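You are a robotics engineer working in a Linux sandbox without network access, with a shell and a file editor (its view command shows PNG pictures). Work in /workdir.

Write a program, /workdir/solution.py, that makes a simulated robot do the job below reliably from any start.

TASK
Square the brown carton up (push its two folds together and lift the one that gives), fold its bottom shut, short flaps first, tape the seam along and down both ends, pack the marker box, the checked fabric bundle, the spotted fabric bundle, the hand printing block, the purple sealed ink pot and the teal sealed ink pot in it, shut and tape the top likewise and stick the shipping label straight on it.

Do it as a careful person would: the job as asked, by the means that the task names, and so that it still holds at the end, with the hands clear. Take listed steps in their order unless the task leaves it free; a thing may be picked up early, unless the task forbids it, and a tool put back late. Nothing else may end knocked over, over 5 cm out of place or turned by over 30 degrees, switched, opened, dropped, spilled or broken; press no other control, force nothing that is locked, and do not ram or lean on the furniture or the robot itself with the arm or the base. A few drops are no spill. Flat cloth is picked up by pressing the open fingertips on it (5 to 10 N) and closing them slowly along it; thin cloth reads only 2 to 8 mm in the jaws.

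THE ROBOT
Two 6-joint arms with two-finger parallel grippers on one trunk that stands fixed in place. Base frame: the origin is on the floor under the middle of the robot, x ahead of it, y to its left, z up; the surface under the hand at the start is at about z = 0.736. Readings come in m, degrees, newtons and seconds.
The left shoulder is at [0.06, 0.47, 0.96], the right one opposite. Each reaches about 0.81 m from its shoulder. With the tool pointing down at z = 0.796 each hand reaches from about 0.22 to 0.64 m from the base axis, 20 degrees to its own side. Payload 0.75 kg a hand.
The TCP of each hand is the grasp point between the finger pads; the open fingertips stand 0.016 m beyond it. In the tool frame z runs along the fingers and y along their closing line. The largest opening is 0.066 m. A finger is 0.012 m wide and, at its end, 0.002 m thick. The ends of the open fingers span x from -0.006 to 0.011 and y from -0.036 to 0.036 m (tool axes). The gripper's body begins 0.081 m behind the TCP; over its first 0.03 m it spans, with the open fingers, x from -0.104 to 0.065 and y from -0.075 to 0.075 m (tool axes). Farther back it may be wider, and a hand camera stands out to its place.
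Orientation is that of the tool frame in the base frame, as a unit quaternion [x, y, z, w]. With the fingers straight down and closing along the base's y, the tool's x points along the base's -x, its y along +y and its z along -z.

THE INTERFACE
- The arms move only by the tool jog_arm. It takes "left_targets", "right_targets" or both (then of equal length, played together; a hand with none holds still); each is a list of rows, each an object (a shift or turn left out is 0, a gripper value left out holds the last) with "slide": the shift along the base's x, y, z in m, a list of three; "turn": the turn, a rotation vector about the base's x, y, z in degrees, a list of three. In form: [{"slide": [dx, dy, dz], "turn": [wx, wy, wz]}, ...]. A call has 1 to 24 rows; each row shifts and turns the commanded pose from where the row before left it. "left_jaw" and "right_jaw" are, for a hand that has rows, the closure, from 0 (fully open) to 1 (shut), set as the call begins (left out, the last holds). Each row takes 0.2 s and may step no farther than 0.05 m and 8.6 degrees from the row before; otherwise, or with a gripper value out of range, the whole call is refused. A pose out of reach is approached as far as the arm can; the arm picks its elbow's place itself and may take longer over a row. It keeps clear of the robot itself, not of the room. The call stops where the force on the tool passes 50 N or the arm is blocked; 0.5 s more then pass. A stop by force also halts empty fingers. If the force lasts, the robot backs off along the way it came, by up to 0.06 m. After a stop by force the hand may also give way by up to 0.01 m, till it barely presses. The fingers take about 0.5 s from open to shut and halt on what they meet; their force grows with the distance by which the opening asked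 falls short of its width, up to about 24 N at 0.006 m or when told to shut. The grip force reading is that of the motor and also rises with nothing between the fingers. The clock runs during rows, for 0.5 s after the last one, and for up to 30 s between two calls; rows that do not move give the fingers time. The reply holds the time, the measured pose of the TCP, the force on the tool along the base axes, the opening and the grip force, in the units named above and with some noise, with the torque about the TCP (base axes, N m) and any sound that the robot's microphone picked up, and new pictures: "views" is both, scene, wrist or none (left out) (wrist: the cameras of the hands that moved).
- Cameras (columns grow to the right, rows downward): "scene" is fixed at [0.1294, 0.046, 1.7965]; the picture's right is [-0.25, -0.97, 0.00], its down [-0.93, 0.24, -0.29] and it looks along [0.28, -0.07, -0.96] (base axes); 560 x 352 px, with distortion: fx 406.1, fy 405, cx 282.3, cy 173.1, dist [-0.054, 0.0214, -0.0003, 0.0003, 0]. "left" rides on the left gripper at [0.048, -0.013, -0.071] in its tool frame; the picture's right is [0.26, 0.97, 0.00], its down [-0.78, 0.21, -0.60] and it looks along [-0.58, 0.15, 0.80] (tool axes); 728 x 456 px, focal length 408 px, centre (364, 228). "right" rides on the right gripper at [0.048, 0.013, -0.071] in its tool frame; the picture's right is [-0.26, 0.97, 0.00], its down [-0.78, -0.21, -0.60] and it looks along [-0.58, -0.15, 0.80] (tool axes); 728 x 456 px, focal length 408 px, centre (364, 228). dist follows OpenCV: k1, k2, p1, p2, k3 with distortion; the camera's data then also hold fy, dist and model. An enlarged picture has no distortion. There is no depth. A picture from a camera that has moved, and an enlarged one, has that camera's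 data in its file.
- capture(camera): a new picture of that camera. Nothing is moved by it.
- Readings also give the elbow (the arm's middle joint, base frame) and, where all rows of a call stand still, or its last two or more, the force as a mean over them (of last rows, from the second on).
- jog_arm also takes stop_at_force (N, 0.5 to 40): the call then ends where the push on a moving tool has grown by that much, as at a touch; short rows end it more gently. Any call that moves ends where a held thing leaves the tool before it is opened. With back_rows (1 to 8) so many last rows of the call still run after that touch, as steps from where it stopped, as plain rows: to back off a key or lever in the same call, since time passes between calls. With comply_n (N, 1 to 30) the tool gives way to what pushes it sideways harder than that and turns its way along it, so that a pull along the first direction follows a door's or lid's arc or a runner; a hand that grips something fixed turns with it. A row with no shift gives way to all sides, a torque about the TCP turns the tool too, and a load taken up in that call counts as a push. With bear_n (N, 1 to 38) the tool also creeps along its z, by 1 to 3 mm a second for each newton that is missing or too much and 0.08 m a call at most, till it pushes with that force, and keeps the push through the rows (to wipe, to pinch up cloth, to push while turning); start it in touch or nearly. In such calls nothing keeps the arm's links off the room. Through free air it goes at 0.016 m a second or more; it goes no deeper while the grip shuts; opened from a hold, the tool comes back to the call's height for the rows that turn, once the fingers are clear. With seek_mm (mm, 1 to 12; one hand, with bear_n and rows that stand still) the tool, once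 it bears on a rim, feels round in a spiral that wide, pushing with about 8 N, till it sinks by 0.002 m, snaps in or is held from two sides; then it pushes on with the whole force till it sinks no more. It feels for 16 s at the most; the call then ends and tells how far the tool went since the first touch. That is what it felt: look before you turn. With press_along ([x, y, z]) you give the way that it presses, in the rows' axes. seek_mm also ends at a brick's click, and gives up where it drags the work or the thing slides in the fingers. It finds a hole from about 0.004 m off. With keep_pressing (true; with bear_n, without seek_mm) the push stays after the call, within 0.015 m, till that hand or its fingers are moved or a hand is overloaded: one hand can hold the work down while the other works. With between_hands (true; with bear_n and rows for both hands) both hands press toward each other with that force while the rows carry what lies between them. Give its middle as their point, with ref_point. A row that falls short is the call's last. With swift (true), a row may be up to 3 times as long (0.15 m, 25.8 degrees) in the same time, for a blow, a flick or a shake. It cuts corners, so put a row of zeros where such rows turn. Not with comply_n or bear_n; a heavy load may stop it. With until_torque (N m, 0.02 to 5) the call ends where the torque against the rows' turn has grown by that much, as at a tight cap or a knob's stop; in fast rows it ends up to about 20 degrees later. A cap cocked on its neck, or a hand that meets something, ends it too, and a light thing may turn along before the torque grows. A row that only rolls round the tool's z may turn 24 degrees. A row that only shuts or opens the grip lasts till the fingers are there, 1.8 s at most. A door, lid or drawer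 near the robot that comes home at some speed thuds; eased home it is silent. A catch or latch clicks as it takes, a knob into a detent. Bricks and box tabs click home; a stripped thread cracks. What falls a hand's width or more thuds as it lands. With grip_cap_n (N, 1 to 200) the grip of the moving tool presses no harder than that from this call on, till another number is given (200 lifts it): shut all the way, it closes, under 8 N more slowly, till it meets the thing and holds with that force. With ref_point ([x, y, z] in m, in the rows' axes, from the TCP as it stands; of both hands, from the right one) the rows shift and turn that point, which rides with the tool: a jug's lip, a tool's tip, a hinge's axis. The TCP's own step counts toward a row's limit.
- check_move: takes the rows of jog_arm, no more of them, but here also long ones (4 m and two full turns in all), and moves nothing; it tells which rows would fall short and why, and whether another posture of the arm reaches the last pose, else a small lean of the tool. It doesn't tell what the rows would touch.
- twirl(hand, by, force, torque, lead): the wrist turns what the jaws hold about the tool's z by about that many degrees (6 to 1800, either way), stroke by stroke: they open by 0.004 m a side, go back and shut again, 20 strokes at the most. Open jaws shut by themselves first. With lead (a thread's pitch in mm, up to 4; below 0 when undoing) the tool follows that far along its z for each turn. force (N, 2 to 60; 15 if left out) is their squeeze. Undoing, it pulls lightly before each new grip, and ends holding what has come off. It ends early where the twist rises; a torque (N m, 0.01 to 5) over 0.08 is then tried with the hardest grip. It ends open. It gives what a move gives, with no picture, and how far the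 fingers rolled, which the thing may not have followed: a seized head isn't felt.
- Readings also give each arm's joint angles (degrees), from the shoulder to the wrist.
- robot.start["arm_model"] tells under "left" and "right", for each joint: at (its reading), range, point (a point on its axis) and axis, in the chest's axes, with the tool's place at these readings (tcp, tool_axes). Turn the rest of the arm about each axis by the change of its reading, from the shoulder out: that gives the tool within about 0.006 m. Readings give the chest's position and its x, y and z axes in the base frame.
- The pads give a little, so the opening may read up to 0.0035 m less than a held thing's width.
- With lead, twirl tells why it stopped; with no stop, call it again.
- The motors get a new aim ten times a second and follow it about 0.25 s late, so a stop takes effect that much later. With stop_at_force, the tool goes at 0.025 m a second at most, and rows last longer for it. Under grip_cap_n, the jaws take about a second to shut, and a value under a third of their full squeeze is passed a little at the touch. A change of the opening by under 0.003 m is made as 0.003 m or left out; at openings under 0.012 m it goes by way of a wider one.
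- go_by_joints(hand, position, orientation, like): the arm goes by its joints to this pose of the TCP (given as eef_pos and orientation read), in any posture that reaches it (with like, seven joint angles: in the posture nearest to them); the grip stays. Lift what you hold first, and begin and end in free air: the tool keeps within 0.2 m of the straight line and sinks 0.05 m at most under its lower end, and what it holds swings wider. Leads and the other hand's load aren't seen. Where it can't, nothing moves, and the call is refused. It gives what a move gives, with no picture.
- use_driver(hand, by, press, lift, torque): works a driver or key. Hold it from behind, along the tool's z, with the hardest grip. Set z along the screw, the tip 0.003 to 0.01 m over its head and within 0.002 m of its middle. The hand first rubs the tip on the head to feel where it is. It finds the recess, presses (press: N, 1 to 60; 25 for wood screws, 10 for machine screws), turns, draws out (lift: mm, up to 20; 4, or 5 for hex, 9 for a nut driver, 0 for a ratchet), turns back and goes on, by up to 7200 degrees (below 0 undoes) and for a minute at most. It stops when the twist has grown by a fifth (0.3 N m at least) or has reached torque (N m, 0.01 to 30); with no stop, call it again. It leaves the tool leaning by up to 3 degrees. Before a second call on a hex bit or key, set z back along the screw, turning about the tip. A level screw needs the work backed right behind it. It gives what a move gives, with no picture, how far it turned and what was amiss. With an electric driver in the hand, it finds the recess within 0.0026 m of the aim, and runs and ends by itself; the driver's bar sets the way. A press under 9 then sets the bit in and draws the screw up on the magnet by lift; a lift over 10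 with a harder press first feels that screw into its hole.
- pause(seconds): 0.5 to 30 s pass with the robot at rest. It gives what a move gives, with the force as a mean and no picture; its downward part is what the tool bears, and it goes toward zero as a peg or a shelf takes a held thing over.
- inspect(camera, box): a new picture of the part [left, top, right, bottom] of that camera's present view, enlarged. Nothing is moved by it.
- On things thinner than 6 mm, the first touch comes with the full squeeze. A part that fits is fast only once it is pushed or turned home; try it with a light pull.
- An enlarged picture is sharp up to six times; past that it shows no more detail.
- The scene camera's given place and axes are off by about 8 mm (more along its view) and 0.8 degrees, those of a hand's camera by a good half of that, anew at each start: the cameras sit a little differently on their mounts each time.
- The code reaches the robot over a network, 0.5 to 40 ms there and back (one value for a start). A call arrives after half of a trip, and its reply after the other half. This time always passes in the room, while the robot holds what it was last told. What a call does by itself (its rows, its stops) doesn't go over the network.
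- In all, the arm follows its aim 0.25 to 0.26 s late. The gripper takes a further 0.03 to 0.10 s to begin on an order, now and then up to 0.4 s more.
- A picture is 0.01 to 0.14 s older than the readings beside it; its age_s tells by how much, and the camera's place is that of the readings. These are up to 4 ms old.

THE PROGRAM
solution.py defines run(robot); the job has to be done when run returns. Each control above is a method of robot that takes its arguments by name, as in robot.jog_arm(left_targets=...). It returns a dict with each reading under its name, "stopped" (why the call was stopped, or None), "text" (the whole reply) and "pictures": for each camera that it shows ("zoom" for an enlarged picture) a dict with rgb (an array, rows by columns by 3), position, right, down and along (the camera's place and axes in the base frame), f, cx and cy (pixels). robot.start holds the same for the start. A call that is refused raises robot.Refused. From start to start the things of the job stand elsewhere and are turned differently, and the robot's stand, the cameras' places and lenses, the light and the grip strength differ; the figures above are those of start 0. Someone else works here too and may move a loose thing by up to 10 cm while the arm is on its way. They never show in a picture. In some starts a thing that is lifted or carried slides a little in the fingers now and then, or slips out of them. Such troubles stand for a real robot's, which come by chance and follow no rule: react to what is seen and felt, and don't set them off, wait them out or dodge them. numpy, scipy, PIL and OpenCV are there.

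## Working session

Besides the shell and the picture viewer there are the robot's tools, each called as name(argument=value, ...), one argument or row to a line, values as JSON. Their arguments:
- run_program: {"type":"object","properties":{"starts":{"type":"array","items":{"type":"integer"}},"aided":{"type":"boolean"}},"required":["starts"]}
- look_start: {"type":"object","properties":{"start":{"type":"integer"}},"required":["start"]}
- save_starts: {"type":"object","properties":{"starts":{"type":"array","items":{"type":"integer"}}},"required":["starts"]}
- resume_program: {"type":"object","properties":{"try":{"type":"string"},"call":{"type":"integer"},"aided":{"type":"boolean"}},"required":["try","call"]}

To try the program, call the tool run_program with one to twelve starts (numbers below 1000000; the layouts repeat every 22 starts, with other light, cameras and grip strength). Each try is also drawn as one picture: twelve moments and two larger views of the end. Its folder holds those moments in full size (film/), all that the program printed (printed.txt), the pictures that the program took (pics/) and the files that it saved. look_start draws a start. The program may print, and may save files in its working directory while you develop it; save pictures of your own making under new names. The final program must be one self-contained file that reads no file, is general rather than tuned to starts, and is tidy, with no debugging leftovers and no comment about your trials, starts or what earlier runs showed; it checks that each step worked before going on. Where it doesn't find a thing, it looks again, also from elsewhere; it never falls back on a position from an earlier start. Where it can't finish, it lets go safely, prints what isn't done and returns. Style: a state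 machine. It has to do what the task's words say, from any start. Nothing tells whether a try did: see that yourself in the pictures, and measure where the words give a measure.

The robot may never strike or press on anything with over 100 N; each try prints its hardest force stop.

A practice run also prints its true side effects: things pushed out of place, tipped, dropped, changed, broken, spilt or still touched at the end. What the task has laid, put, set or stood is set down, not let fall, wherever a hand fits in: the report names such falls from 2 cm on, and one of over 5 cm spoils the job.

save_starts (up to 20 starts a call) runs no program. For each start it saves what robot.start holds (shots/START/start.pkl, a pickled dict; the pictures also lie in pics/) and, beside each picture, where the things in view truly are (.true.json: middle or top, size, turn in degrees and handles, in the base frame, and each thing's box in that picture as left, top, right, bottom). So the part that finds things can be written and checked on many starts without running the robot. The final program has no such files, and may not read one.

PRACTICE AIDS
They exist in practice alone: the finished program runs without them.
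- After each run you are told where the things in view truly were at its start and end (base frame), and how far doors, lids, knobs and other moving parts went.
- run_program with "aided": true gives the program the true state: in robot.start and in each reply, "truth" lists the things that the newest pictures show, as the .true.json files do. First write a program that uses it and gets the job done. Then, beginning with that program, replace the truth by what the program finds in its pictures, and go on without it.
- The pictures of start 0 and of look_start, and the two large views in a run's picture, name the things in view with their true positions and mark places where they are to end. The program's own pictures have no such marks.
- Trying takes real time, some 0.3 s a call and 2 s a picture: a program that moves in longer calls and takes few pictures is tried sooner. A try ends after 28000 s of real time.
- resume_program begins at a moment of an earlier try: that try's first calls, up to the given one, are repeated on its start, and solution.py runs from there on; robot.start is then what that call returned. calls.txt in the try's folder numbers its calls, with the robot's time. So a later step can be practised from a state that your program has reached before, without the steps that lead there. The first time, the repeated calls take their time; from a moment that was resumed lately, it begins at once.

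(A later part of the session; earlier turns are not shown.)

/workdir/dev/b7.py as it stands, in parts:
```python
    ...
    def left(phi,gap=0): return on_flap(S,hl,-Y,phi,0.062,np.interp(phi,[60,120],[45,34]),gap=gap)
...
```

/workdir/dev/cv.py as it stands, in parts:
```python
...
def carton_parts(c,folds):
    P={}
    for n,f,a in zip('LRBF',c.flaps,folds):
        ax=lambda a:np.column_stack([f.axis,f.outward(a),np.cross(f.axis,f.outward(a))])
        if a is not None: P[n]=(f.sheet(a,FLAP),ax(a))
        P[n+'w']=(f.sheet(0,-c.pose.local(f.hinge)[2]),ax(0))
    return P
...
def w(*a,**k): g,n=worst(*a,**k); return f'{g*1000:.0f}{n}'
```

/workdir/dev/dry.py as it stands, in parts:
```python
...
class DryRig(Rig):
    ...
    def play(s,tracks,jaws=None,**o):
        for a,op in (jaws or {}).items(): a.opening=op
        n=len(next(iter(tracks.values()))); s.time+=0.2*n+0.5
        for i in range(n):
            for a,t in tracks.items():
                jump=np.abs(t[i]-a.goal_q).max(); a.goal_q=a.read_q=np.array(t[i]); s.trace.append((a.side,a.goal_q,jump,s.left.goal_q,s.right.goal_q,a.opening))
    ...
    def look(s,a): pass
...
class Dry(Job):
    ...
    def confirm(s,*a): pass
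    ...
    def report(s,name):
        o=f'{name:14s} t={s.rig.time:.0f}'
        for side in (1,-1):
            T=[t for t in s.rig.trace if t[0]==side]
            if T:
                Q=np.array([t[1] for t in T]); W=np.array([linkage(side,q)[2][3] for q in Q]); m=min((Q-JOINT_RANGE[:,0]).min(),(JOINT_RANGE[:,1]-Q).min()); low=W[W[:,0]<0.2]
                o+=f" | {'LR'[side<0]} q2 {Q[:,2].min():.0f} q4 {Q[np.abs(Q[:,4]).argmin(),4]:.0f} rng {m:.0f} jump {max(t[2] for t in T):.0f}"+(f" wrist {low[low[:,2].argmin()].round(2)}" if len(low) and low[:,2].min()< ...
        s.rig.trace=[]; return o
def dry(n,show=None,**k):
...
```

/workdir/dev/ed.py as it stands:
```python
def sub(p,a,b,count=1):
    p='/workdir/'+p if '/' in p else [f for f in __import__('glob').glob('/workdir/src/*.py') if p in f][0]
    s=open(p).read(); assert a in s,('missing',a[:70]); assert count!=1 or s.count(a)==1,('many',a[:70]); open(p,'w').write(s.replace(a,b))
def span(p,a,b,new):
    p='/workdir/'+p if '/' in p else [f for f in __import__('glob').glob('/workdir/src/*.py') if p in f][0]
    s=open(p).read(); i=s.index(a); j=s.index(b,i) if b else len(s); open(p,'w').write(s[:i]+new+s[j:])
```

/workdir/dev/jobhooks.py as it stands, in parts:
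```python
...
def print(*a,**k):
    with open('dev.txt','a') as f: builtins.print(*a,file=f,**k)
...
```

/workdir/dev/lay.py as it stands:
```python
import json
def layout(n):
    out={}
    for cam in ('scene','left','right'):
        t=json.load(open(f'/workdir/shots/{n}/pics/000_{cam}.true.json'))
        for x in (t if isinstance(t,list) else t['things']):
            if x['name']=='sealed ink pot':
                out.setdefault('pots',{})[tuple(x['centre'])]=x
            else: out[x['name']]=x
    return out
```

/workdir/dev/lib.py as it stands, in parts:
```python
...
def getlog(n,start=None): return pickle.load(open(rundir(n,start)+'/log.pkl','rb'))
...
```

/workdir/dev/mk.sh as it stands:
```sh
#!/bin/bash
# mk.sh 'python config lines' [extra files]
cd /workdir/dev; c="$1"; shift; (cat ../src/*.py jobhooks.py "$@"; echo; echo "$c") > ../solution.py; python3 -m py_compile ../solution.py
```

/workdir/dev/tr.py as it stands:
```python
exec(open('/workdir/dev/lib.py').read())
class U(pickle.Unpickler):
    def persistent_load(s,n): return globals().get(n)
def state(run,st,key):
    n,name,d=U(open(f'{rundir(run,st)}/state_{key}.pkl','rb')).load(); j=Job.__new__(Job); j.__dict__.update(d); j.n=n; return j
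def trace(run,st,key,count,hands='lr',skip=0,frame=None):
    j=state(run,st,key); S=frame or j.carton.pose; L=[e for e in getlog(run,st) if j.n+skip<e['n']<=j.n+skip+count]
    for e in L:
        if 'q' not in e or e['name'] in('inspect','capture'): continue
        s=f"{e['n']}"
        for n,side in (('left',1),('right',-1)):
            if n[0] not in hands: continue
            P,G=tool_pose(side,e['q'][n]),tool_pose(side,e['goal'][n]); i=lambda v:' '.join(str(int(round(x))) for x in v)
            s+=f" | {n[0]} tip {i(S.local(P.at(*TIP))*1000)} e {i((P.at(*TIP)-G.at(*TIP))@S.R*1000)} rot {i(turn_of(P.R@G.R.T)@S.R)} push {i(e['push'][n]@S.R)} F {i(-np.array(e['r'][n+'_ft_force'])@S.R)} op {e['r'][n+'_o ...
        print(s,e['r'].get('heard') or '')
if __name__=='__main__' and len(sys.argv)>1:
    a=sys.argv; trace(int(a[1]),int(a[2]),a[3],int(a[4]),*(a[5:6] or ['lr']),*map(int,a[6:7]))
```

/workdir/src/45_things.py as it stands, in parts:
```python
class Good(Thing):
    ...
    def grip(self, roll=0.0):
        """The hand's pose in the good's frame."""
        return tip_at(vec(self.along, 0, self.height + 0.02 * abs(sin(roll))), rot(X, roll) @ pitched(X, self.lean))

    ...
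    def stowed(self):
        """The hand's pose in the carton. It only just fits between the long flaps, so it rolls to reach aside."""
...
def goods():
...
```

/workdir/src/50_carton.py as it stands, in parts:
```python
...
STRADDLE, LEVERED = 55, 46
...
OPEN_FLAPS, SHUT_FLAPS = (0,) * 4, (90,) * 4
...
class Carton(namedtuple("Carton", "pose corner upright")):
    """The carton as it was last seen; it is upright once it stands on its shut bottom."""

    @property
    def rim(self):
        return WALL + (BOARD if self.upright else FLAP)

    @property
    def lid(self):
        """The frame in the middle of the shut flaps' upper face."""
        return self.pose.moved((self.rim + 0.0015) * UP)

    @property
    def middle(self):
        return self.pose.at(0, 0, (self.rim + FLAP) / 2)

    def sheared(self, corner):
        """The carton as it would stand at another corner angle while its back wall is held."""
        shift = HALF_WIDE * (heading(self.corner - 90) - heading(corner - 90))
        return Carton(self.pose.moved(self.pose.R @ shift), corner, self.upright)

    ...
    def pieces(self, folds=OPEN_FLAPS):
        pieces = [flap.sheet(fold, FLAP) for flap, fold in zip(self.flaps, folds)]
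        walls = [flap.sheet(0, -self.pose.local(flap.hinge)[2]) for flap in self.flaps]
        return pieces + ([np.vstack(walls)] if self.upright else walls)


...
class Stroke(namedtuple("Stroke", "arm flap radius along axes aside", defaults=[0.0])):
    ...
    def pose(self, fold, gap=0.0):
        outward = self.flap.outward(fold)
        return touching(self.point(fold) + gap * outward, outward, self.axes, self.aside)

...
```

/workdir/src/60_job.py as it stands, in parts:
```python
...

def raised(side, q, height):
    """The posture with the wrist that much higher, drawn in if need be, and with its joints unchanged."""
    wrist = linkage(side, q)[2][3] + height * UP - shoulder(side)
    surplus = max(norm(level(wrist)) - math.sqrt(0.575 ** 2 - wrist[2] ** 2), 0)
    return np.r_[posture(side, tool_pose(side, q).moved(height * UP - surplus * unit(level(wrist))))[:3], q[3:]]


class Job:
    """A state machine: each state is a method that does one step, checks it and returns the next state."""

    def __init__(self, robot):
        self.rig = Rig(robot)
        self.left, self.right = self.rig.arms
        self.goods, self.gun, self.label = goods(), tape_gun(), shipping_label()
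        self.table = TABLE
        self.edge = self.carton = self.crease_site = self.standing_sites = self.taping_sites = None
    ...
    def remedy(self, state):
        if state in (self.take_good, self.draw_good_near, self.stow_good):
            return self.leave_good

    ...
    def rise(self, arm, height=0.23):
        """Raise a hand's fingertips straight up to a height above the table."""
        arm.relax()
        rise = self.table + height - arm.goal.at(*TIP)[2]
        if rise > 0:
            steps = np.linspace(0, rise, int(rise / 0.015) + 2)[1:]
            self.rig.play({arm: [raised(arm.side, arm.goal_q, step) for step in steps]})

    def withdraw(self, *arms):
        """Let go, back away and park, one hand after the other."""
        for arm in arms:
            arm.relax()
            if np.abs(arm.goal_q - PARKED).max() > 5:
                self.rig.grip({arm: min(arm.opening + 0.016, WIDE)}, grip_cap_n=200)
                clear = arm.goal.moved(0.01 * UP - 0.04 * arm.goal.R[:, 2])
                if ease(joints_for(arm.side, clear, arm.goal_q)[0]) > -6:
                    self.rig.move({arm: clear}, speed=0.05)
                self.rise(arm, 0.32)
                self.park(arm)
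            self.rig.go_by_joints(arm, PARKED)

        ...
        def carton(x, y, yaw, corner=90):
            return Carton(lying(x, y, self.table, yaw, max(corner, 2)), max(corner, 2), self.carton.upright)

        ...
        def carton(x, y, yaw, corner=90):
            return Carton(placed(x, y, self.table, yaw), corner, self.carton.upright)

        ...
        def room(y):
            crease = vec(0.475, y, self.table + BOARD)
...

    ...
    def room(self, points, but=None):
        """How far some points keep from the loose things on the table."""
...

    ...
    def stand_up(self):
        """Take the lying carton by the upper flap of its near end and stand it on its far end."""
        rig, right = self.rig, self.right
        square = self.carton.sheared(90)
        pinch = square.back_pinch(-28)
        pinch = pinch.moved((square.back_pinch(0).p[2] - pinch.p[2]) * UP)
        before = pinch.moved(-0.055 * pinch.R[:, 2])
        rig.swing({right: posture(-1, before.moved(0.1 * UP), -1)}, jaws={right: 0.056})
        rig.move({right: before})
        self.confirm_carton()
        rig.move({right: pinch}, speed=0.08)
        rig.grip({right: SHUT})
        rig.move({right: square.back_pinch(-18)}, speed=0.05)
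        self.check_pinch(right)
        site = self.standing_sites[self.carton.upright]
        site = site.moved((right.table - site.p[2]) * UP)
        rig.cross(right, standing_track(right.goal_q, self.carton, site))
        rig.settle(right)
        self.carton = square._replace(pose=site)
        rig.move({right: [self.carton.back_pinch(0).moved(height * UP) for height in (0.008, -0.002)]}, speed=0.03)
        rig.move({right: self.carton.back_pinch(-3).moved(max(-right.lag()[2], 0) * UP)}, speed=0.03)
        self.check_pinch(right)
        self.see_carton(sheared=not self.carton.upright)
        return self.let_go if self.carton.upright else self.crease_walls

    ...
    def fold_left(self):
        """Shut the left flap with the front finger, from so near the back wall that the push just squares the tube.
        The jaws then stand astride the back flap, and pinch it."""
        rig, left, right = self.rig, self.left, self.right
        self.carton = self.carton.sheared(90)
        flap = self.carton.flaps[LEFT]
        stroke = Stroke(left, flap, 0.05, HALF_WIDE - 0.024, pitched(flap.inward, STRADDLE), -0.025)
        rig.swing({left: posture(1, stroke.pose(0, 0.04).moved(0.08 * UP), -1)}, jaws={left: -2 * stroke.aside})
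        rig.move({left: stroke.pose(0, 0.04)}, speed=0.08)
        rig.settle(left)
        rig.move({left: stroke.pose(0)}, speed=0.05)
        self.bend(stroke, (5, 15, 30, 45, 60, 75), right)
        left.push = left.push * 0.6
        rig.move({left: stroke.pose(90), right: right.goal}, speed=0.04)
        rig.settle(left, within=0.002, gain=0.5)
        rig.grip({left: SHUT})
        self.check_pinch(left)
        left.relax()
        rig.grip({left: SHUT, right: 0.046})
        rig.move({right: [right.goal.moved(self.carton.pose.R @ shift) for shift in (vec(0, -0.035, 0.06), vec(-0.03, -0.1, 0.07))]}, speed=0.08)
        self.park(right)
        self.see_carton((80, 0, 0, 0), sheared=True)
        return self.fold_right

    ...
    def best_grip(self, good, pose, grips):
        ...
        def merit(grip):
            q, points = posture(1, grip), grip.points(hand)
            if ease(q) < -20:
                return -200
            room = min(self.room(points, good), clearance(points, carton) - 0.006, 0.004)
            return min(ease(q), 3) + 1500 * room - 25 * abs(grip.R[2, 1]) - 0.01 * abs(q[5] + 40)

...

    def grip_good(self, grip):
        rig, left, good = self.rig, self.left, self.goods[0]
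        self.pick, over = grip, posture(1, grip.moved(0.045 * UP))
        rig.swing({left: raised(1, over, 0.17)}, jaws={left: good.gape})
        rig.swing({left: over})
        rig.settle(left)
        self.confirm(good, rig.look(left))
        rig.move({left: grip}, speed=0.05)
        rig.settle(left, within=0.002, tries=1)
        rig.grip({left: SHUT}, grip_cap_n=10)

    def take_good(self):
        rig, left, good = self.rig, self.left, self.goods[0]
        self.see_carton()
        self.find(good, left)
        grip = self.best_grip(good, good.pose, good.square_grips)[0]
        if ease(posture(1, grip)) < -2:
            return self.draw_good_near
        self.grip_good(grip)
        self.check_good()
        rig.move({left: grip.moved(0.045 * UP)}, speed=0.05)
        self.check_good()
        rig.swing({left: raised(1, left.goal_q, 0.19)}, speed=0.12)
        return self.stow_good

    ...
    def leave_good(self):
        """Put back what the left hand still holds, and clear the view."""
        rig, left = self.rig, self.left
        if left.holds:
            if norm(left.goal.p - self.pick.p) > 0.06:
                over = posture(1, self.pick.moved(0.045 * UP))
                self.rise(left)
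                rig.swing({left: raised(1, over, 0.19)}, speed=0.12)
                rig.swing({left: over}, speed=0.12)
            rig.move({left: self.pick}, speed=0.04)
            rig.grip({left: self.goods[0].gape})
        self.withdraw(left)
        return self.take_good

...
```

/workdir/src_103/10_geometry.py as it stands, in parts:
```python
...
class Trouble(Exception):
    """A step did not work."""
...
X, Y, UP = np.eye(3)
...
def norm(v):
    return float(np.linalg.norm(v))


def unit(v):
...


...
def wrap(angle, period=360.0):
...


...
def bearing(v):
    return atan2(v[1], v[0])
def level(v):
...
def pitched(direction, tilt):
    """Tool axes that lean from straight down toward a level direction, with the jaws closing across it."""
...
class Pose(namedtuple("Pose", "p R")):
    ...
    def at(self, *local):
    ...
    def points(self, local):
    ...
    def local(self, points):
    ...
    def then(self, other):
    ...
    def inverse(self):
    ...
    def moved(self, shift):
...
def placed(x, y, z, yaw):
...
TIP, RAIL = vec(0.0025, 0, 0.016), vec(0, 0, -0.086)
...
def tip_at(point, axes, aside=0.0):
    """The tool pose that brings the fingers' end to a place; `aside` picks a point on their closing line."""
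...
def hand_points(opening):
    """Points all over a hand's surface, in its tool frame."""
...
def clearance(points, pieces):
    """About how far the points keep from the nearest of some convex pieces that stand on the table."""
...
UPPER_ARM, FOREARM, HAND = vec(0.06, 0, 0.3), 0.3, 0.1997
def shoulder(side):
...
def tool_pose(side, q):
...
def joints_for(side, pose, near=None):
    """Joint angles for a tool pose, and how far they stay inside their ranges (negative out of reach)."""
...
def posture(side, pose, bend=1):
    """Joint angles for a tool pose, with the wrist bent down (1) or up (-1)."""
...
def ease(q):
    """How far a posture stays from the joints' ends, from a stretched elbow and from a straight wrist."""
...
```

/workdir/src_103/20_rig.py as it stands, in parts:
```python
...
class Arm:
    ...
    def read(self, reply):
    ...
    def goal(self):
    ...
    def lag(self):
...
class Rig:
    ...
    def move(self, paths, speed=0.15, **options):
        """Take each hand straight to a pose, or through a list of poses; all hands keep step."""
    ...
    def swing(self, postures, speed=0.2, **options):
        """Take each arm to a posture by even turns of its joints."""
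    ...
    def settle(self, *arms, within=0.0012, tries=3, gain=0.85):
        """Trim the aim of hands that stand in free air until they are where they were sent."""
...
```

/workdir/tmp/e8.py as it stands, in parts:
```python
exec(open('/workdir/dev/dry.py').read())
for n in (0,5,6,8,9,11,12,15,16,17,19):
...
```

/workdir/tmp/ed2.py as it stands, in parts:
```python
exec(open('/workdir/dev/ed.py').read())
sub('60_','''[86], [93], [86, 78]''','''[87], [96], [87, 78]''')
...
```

View /workdir/runs/105_start6/film.png

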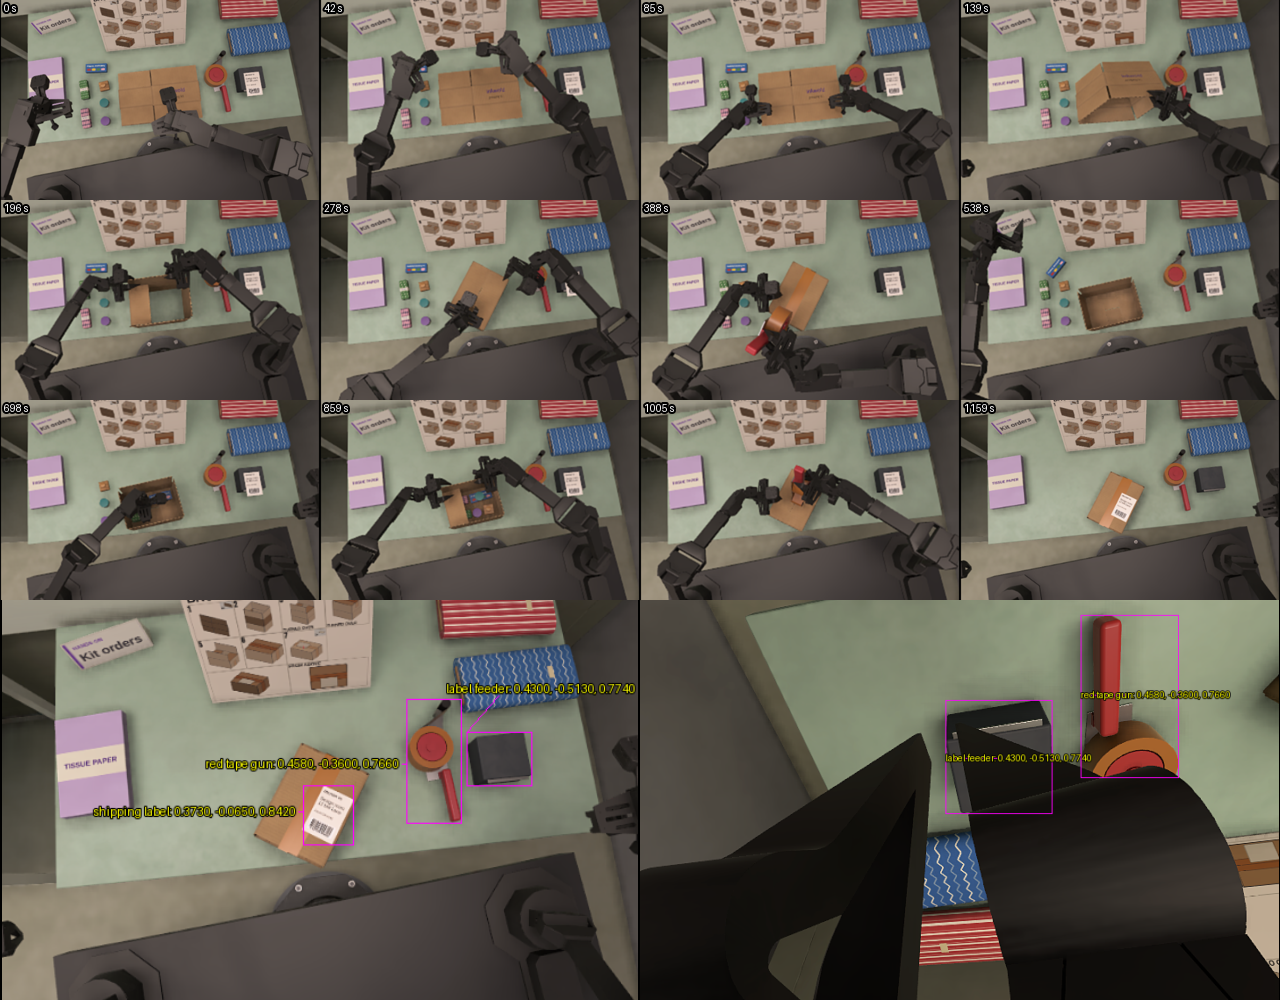

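```bash
cd /workdir && cat > dev/tf.py <<'E'
exec(open('/workdir/dev/cv.py').read())
# tf.py run start key count [skip]: tips relative to the state's carton (square) + truth angles
a=sys.argv; run,st=int(a[1]),int(a[2]); j=state(run,st,a[3]); S=j.carton.sheared(90).pose; skip=int(a[5]) if len(a)>5 else 0
for e in getlog(run,st):
    if not j.n+skip<e['n']<=j.n+skip+int(a[4]) or 'q' not in e or e['name'] in('inspect','capture'): continue
    s=f"{e['n']}"; i=lambda v:' '.join(str(int(round(x))) for x in v)
    for n,side in (('left',1),('right',-1)):
        P,G=tool_pose(side,e['q'][n]),tool_pose(side,e['goal'][n])
        s+=f" |{n[0]} {i(S.local(P.at(*TIP))*1000)} e {i((P.at(*TIP)-G.at(*TIP))@S.R*1000)} p {i(e['push'][n]@S.R)}"
    T=e['r'].get('truth') or []; wl=[x['now'] if 'back' not in x['name'] else 180-x['now'] for x in T if x['name'].endswith('wall')]; c=[t for t in T if t['name']=='brown carton']
    print(s,'|',wl and round(wl[0]),c and round(wrap(c[0]['yaw']-90-S.yaw,180)),' '.join(f"{x['name'].split()[2][0]}{x['name'].split()[3][0]}{x['now']:.0f}" for x in T if 'flap' in x['name'] and abs(x['now'])>1.5 and abs(x['now']-90)>0.7))
E
python3 dev/tf.py 105 4 fold_left 10 4; python3 dev/tf.py 105 17 fold_left 10 4;  python3 dev/tf.py 105 6 fold_left 9 4
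```

```text
132 |l 87 122 233 e 1 0 -1 p 0 -3 0 |r 90 -37 244 e 2 1 -1 p 0 3 0 | 82 0 bb-2 lb8
133 |l 85 110 233 e -1 -2 0 p 0 -5 -1 |r 90 -37 244 e 2 1 -1 p 0 5 0 | 99 0 bb-2 lb12
134 |l 84 98 224 e -2 -1 -4 p 0 -5 -3 |r 93 -40 244 e 5 -3 -1 p 0 5 0 | 112 -3 bb-3 lb14
135 |l 77 83 213 e -9 -5 -8 p 0 -4 -4 |r 96 -43 244 e 8 -6 -1 p 0 4 0 | 127 -3 bb-2 lb7
136 |l 79 77 205 e -7 -2 -8 p 0 -3 -5 |r 96 -43 244 e 8 -5 -1 p 0 3 0 | 135 -3 lb5 bb-2
137 |l 82 75 194 e -4 2 -9 p 0 -1 -5 |r 99 -45 243 e 11 -8 -1 p 0 1 0 | 135 -4 bb-2 lb4
138 |l 86 73 188 e 0 3 -4 p 0 -1 -3 |r 102 -48 244 e 14 -11 -1 p 0 0 0 | 135 -4 lb4
139 |l 87 72 188 e 1 2 -4 p 0 -1 -3 |r 102 -49 244 e 14 -11 -1 p 0 0 0 | 135 -4 lb4
140 |l 86 72 188 e 0 2 -3 p 0 -1 -3 |r 102 -49 244 e 14 -12 -1 p 0 0 0 | 135 -4 lb4
141 |l 86 72 188 e 0 2 -3 p 0 -1 -3 |r 102 -49 244 e 14 -12 -1 p 0 0 0 | 135 -4 lb4
130 |l 90 131 234 e 4 4 1 p 0 0 0 |r 89 -32 238 e -1 4 0 p 0 0 0 | 77 1 bb-2 lb4
131 |l 90 124 234 e 4 2 1 p 0 -3 0 |r 90 -32 238 e -1 4 0 p 0 3 0 | 77 1 bb-3 lb10
132 |l 94 120 232 e 8 7 0 p 0 -5 -1 |r 89 -32 238 e -2 4 0 p 0 5 0 | 77 1 bb-3 lb14
133 |l 97 110 228 e 11 11 -1 p 0 -6 -3 |r 88 -33 237 e -3 3 -1 p 0 6 0 | 76 2 bb-3 lb23 fb-4
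134 |l 98 100 221 e 12 12 -1 p 0 -6 -6 |r 89 -33 236 e -2 3 -1 p 0 6 0 | 79 2 bb-3 lb36 fb-5
135 |l 99 91 214 e 13 11 1 p 0 -5 -8 |r 89 -34 236 e -2 2 -2 p 0 5 0 | 83 2 bb-3 lb50 fb-5
136 |l 100 84 205 e 14 11 2 p 0 -3 -10 |r 90 -35 236 e -1 1 -2 p 0 3 0 | 86 2 bb-3 lb66 fb-4
137 |l 100 81 196 e 14 11 5 p 0 -2 -6 |r 90 -35 235 e -1 1 -2 p 0 0 0 | 87 2 bb-4 lb79 fb-2
138 |l 74 60 181 e -12 -10 -10 p 0 -2 -6 |r 90 -35 235 e -1 1 -2 p 0 0 0 | 88 2 bb-3 lb98
139 |l 79 65 186 e -7 -5 -5 p 0 -2 -6 |r 90 -35 235 e -1 1 -2 p 0 0 0 | 88 2 bb-3 lb93
130 |l 88 124 232 e 2 2 -1 p 0 -3 0 |r 87 -35 237 e -2 2 -1 p 0 3 0 | 78 2 bb-3 lb8
131 |l 90 118 231 e 4 5 -2 p 0 -5 -1 |r 87 -35 237 e -2 2 -1 p 0 5 0 | 82 2 bb-3 lb13
132 |l 92 104 224 e 6 6 -5 p 0 -6 -3 |r 88 -35 237 e -2 1 -1 p 0 6 0 | 83 2 bb-3 lb28
133 |l 92 95 218 e 6 7 -4 p 0 -5 -5 |r 88 -35 237 e -2 1 -1 p 0 5 0 | 85 2 bb-3 lb42 fb-2
134 |l 92 86 208 e 6 6 -5 p 0 -4 -7 |r 88 -35 237 e -2 1 -1 p 0 4 0 | 86 2 bb-3 lb61 fb-2
135 |l 92 80 196 e 6 7 -7 p 0 -2 -7 |r 87 -35 237 e -2 1 -1 p 0 2 0 | 88 2 bb-3 lb81 fb-2
136 |l 83 67 188 e -3 -3 -4 p 0 -1 -4 |r 88 -36 237 e -2 1 -1 p 0 0 0 | 88 2 bb-3 lb92
137 |l 85 70 188 e -1 0 -3 p 0 -1 -4 |r 88 -36 237 e -2 1 -1 p 0 0 0 | 88 2 bb-3 lb92
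138 |l 86 71 189 e 0 1 -2 p 0 -1 -4 |r 88 -36 237 e -2 1 -1 p 0 0 0 | 88 2 bb-3 lb91
```

```bash
cd /workdir && cat > tmp/e9.py <<'E'
exec(open('/workdir/dev/cv.py').read())
j=state(105,17,'leave_good'); g=j.goods[0]; P=j.pick
print(g.pose.p,bearing(P.R[:,2]),posture(1,P).round(),j.carton.pose.p)
parts=carton_parts(j.carton,OPEN_FLAPS); over=posture(1,P.moved(0.045*UP)); top=raised(1,over,0.17)
print(w(P,g.gape,parts),clearance(P.points(hand_points(g.gape)),[np.vstack(j.carton.pieces())]),[w(tool_pose(1,q),g.gape,parts) for q in np.linspace(top,over,6)])
trace(105,17,'take_good5',6,'l')
for h in range(-180,180,15):
    P=placed(*g.pose.p,h).then(g.grip()); print(h,round(ease(posture(1,P))),w(P,g.gape,parts),round(1000*j.room(P.points(hand_points(g.gape)),g)),end=' | ')
print(); j=state(105,6,'leave_good1'); trace(105,6,'take_good3',11,'l',6,frame=j.goods[0].pose);  trace(105,6,'take_good4',13,'l',8,frame=j.goods[0].pose)
for x in (0.385,0.42):
  for y in (0.02,0,-0.02,-0.04,-0.06):
    c=placed(x,y,0.736,2); print(x,y,[round(min(ease(posture(1,c.then(g.stowed()).moved(0.12*UP+c.R@(-0.25*g.slot.p[1]*Y)))),ease(posture(1,tip_at(c.at(0,0.025-g.along,0.23),c.R@pitched(-Y,g.lean+12)))))) for g in goods()])
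E
python3 tmp/e9.py
```

```text
[0.3922 0.1782 0.7321] -141.37885088020118 [  31.   41.   91.   28.   61. -127.] [ 0.3905 -0.0044  0.7322]
8blockL 0.005868394133253227 ['74f-L', '41f+B', '6f+B', '-3f+L', '2f+L', '10railL']
480 | l tip 79 133 244 e 1 0 0 rot 0 0 0 push 0 0 0 F 9 -7 0 op 64.0 
481 | l tip 31 164 113 e 29 -16 45 rot -6 -6 -1 push 0 0 0 F -17 7 -42 op 65.5 
482 | l tip 31 163 113 e 29 -17 45 rot -7 -6 -1 push 0 0 0 F 4 -2 1 op 64.0 
-180 14 -17railL 29 | -165 17 -10railL 32 | -150 20 1railL 24 | -135 23 5blockL 17 | -120 26 2blockL 9 | -105 29 2blockL 9 | -90 20 6blockL 14 | -75 11 2blockL 18 | -60 2 1blockL 19 | -45 -4 5blockL 26 | -30 -2 4railL 35 | -15 6 -8railL 43 | 0 15 -16railL 52 | 15 24 -28railL 55 | 30 27 -33railL 46 | 45 24 -36wristL 38 | 60 21 -46wristL 29 | 75 18 -48wristL 21 | 90 15 -44wristL 18 | 105 11 -49wristL 16 | 120 0 -47wristL 9 | 135 -10 -39wristL 9 | 150 -5 -33railL 14 | 165 6 -30railL 22 | 
412 | l tip 23 1 52 e -1 1 0 rot 0 0 0 push 0 0 0 F 11 -2 -1 op 61.6 
413 | l tip 25 1 53 e 1 1 1 rot 0 0 0 push 0 0 0 F 8 -2 -2 op 61.6 
415 | l tip 34 -1 27 e 10 -1 20 rot 0 -2 1 push 0 0 0 F 11 -2 -31 op 61.8 
416 | l tip 36 -2 28 e 12 -2 21 rot -1 -3 1 push 0 0 0 F 5 -2 -1 op 61.6 
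417 | l tip 37 -2 29 e 1 -1 0 rot 0 0 0 push 0 0 0 F -10 2 5 op 65.6 
418 | l tip 36 -1 82 e 4 0 4 rot 0 -1 0 push 0 0 0 F 0 0 8 op 65.6 
419 | l tip 175 -31 392 e 5 0 6 rot 0 -1 0 push 0 0 0 F 15 -4 8 op 65.6 
420 | l tip -209 132 355 e 4 -3 6 rot 0 -1 0 push 0 0 0 F -6 -1 -5 op 65.6 
421 | l tip -213 133 350 e 0 -1 1 rot 0 0 0 push 0 0 0 F -7 -2 -5 op 65.6 
431 | l tip 24 2 8 e 0 2 1 rot 0 0 0 push 0 0 0 F -2 1 -4 op 61.6 
432 | l tip 23 0 6 e 0 0 -1 rot 0 0 0 push 0 0 0 F 10 -2 -4 op 61.6 
433 | l tip 24 -1 6 e 1 0 -1 rot 0 0 0 push 0 0 0 F 6 -2 -3 op 41.6 
434 | l tip 21 1 48 e -2 1 -4 rot 0 0 0 push 0 0 0 F 1 -1 9 op 41.6 
435 | l tip 134 -24 273 e 0 0 -3 rot 0 0 0 push 0 0 0 F -3 1 8 op 41.6 
436 | l tip -75 -397 226 e -3 -4 -5 rot 0 0 0 push 0 0 0 F 13 -17 6 op 41.6 
438 | l tip -37 -372 138 e 0 -1 -2 rot 0 0 0 push 0 0 0 F -3 4 -3 op 41.6 
439 | l tip -36 -371 139 e 1 1 -1 rot 0 0 0 push 0 0 0 F 7 -13 1 op 41.6 
440 | l tip -36 -372 140 e 0 0 0 rot 0 0 0 push 0 0 0 F 9 -16 1 op 41.6 
441 | l tip -38 -371 111 e -1 -1 1 rot 0 0 0 push 0 0 0 F 0 3 -4 op 41.6 
442 | l tip -38 -367 90 e -1 -1 0 rot 0 0 0 push 0 0 0 F -2 3 -4 op 41.6 
0.385 0.02 [21, 16, 10, 21, 23, 30]
0.385 0 [24, 8, 0, 17, 20, 25]
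0.385 -0.02 [25, -2, -13, 9, 13, 18]
0.385 -0.04 [21, -17, -30, -1, 5, 10]
0.385 -0.06 [17, -30, -30, -16, -6, 0]
0.42 0.02 [24, 4, -6, 12, 15, 23]
0.42 0 [24, -6, -30, 4, 8, 16]
0.42 -0.02 [21, -30, -30, -7, -1, 8]
0.42 -0.04 [16, -30, -30, -30, -14, -2]
0.42 -0.06 [8, -30, -30, -30, -30, -19]
```

```bash
cd /workdir && cat > tmp/ed3.py <<'E'
exec(open('/workdir/dev/ed.py').read())
sub('60_','HALF_WIDE - 0.024, pitched(flap.inward, STRADDLE), -0.025)','HALF_WIDE - 0.016, pitched(flap.inward, STRADDLE), -0.019)')
span('60_','def raised(side, q, height):','class Job:','''def lifted(side, pose, height):
    """A hand's pose that much higher, drawn in toward the shoulder if need be."""
    wrist = pose.at(0, 0, -HAND) + height * UP - shoulder(side)
    surplus = max(norm(level(wrist)) - math.sqrt(0.575 ** 2 - wrist[2] ** 2), 0)
    return pose.moved(height * UP - surplus * unit(level(wrist)))


def raised(side, q, height):
    """The same for a posture, with the wrist's joints unchanged."""
    return np.r_[posture(side, lifted(side, tool_pose(side, q), height))[:3], q[3:]]


''')
span('60_','''        rise = self.table + height''','    def withdraw(','''        track = [arm.goal_q]
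        for _ in np.arange(arm.goal.at(*TIP)[2], self.table + height, 0.015):
            q = joints_for(arm.side, lifted(arm.side, tool_pose(arm.side, track[-1]), 0.015), track[-1])[0]
            track.append(q if ease(q) > -3 and np.abs(q - track[-1]).max() < 8 else raised(arm.side, track[-1], 0.015))
        self.rig.play({arm: track})

''')
span('60_','        self.pick, over = grip, posture','        rig.settle(left, within=0.002, tries=1)','''        self.pick, over = grip, grip.moved(0.045 * UP)
        rig.swing({left: posture(1, self.above_pick)}, jaws={left: good.gape - 0.007 * (self.tries["take_good"] % 2)})
        rig.move({left: over})
        rig.settle(left)
        self.confirm(good, rig.look(left))
        for height in (0.028, 0.014, 0):
            rig.move({left: grip.moved(height * UP)}, speed=0.04)
            if left.lag()[2] < -0.008:
                raise Trouble(f"the fingers do not get down beside the {good.name}")
''')
sub('60_','''    def grip_good(self, grip):''','''    @property
    def above_pick(self):
        """Higher than the carton's flaps, and a little farther from them."""
        return lifted(1, self.pick.moved(0.1 * level(shoulder(1) - self.pick.p)), 0.235)

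    def grip_good(self, grip):''')
sub('60_','rig.swing({left: raised(1, left.goal_q, 0.19)}, speed=0.12)','rig.move({left: self.above_pick}, speed=0.12)')
span('60_','                over = posture(1, self.pick.moved','            rig.move({left: self.pick}','''                self.rise(left)
                rig.swing({left: posture(1, self.above_pick)}, speed=0.12)
                rig.move({left: self.pick.moved(0.045 * UP)}, speed=0.12)
''')
sub('60_','clearance(points, carton) - 0.006, 0.004)','clearance(points, carton) - 0.009, 0.004)')
span('45_','    @property\n    def square_grips','    @property\n    def far_grips','''    @property
    def square_grips(self):
        return [self.grip(roll) for roll in (0, 4, -4, 8, -8)]

''')
E
python3 tmp/ed3.py; cat > dev/dryall.py <<'E'
exec(open('/workdir/dev/dry.py').read())
class D2(Dry):
    def see_carton(s,*a,**k):
        if sys._getframe(1).f_code.co_name=='crease_walls': s.carton=s.carton.sheared(72)
    def grip_good(s,g):
        Job.grip_good(s,g); s.g0=g
    def withdraw(s,*a):
        if sys._getframe(1).f_code.co_name=='draw_good_near':
            g=s.goods[0]; g.pose=s.left.goal.then(s.g0.inverse().then(g.pose))
        Job.withdraw(s,*a)
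import re
for n in range(20):
    j=D2(n); state=j.take_stock; k=0
    while state and k<90:
        name=state.__name__; k+=1
        try: state=state()
        except Trouble as e: print(n,name,'TROUBLE',e); state=None
        r=j.report(name)
        if any(int(x)<38 for x in re.findall(r'q2 (\d+)',r)) or any(int(x)<3 for x in re.findall(r'rng (-?\d+)',r)) or any(int(x)>9 for x in re.findall(r'jump (\d+)',r)) or name in sys.argv[2:] and str(n) in sys.argv[1].split(','): print(n,r)
    if k>=90: print(n,'LOOP',name)
print('done')
E
python3 dev/dryall.py; bash dev/mk.sh "SNAPS=('fold_back','tape_far_end','let_go'); STOP=None"
```

```text
13 stand_up       t=363 | R q2 18 q4 12 rng 7 jump 8
13 stow_good      t=477 | L q2 36 q4 83 rng 12 jump 4
done
```

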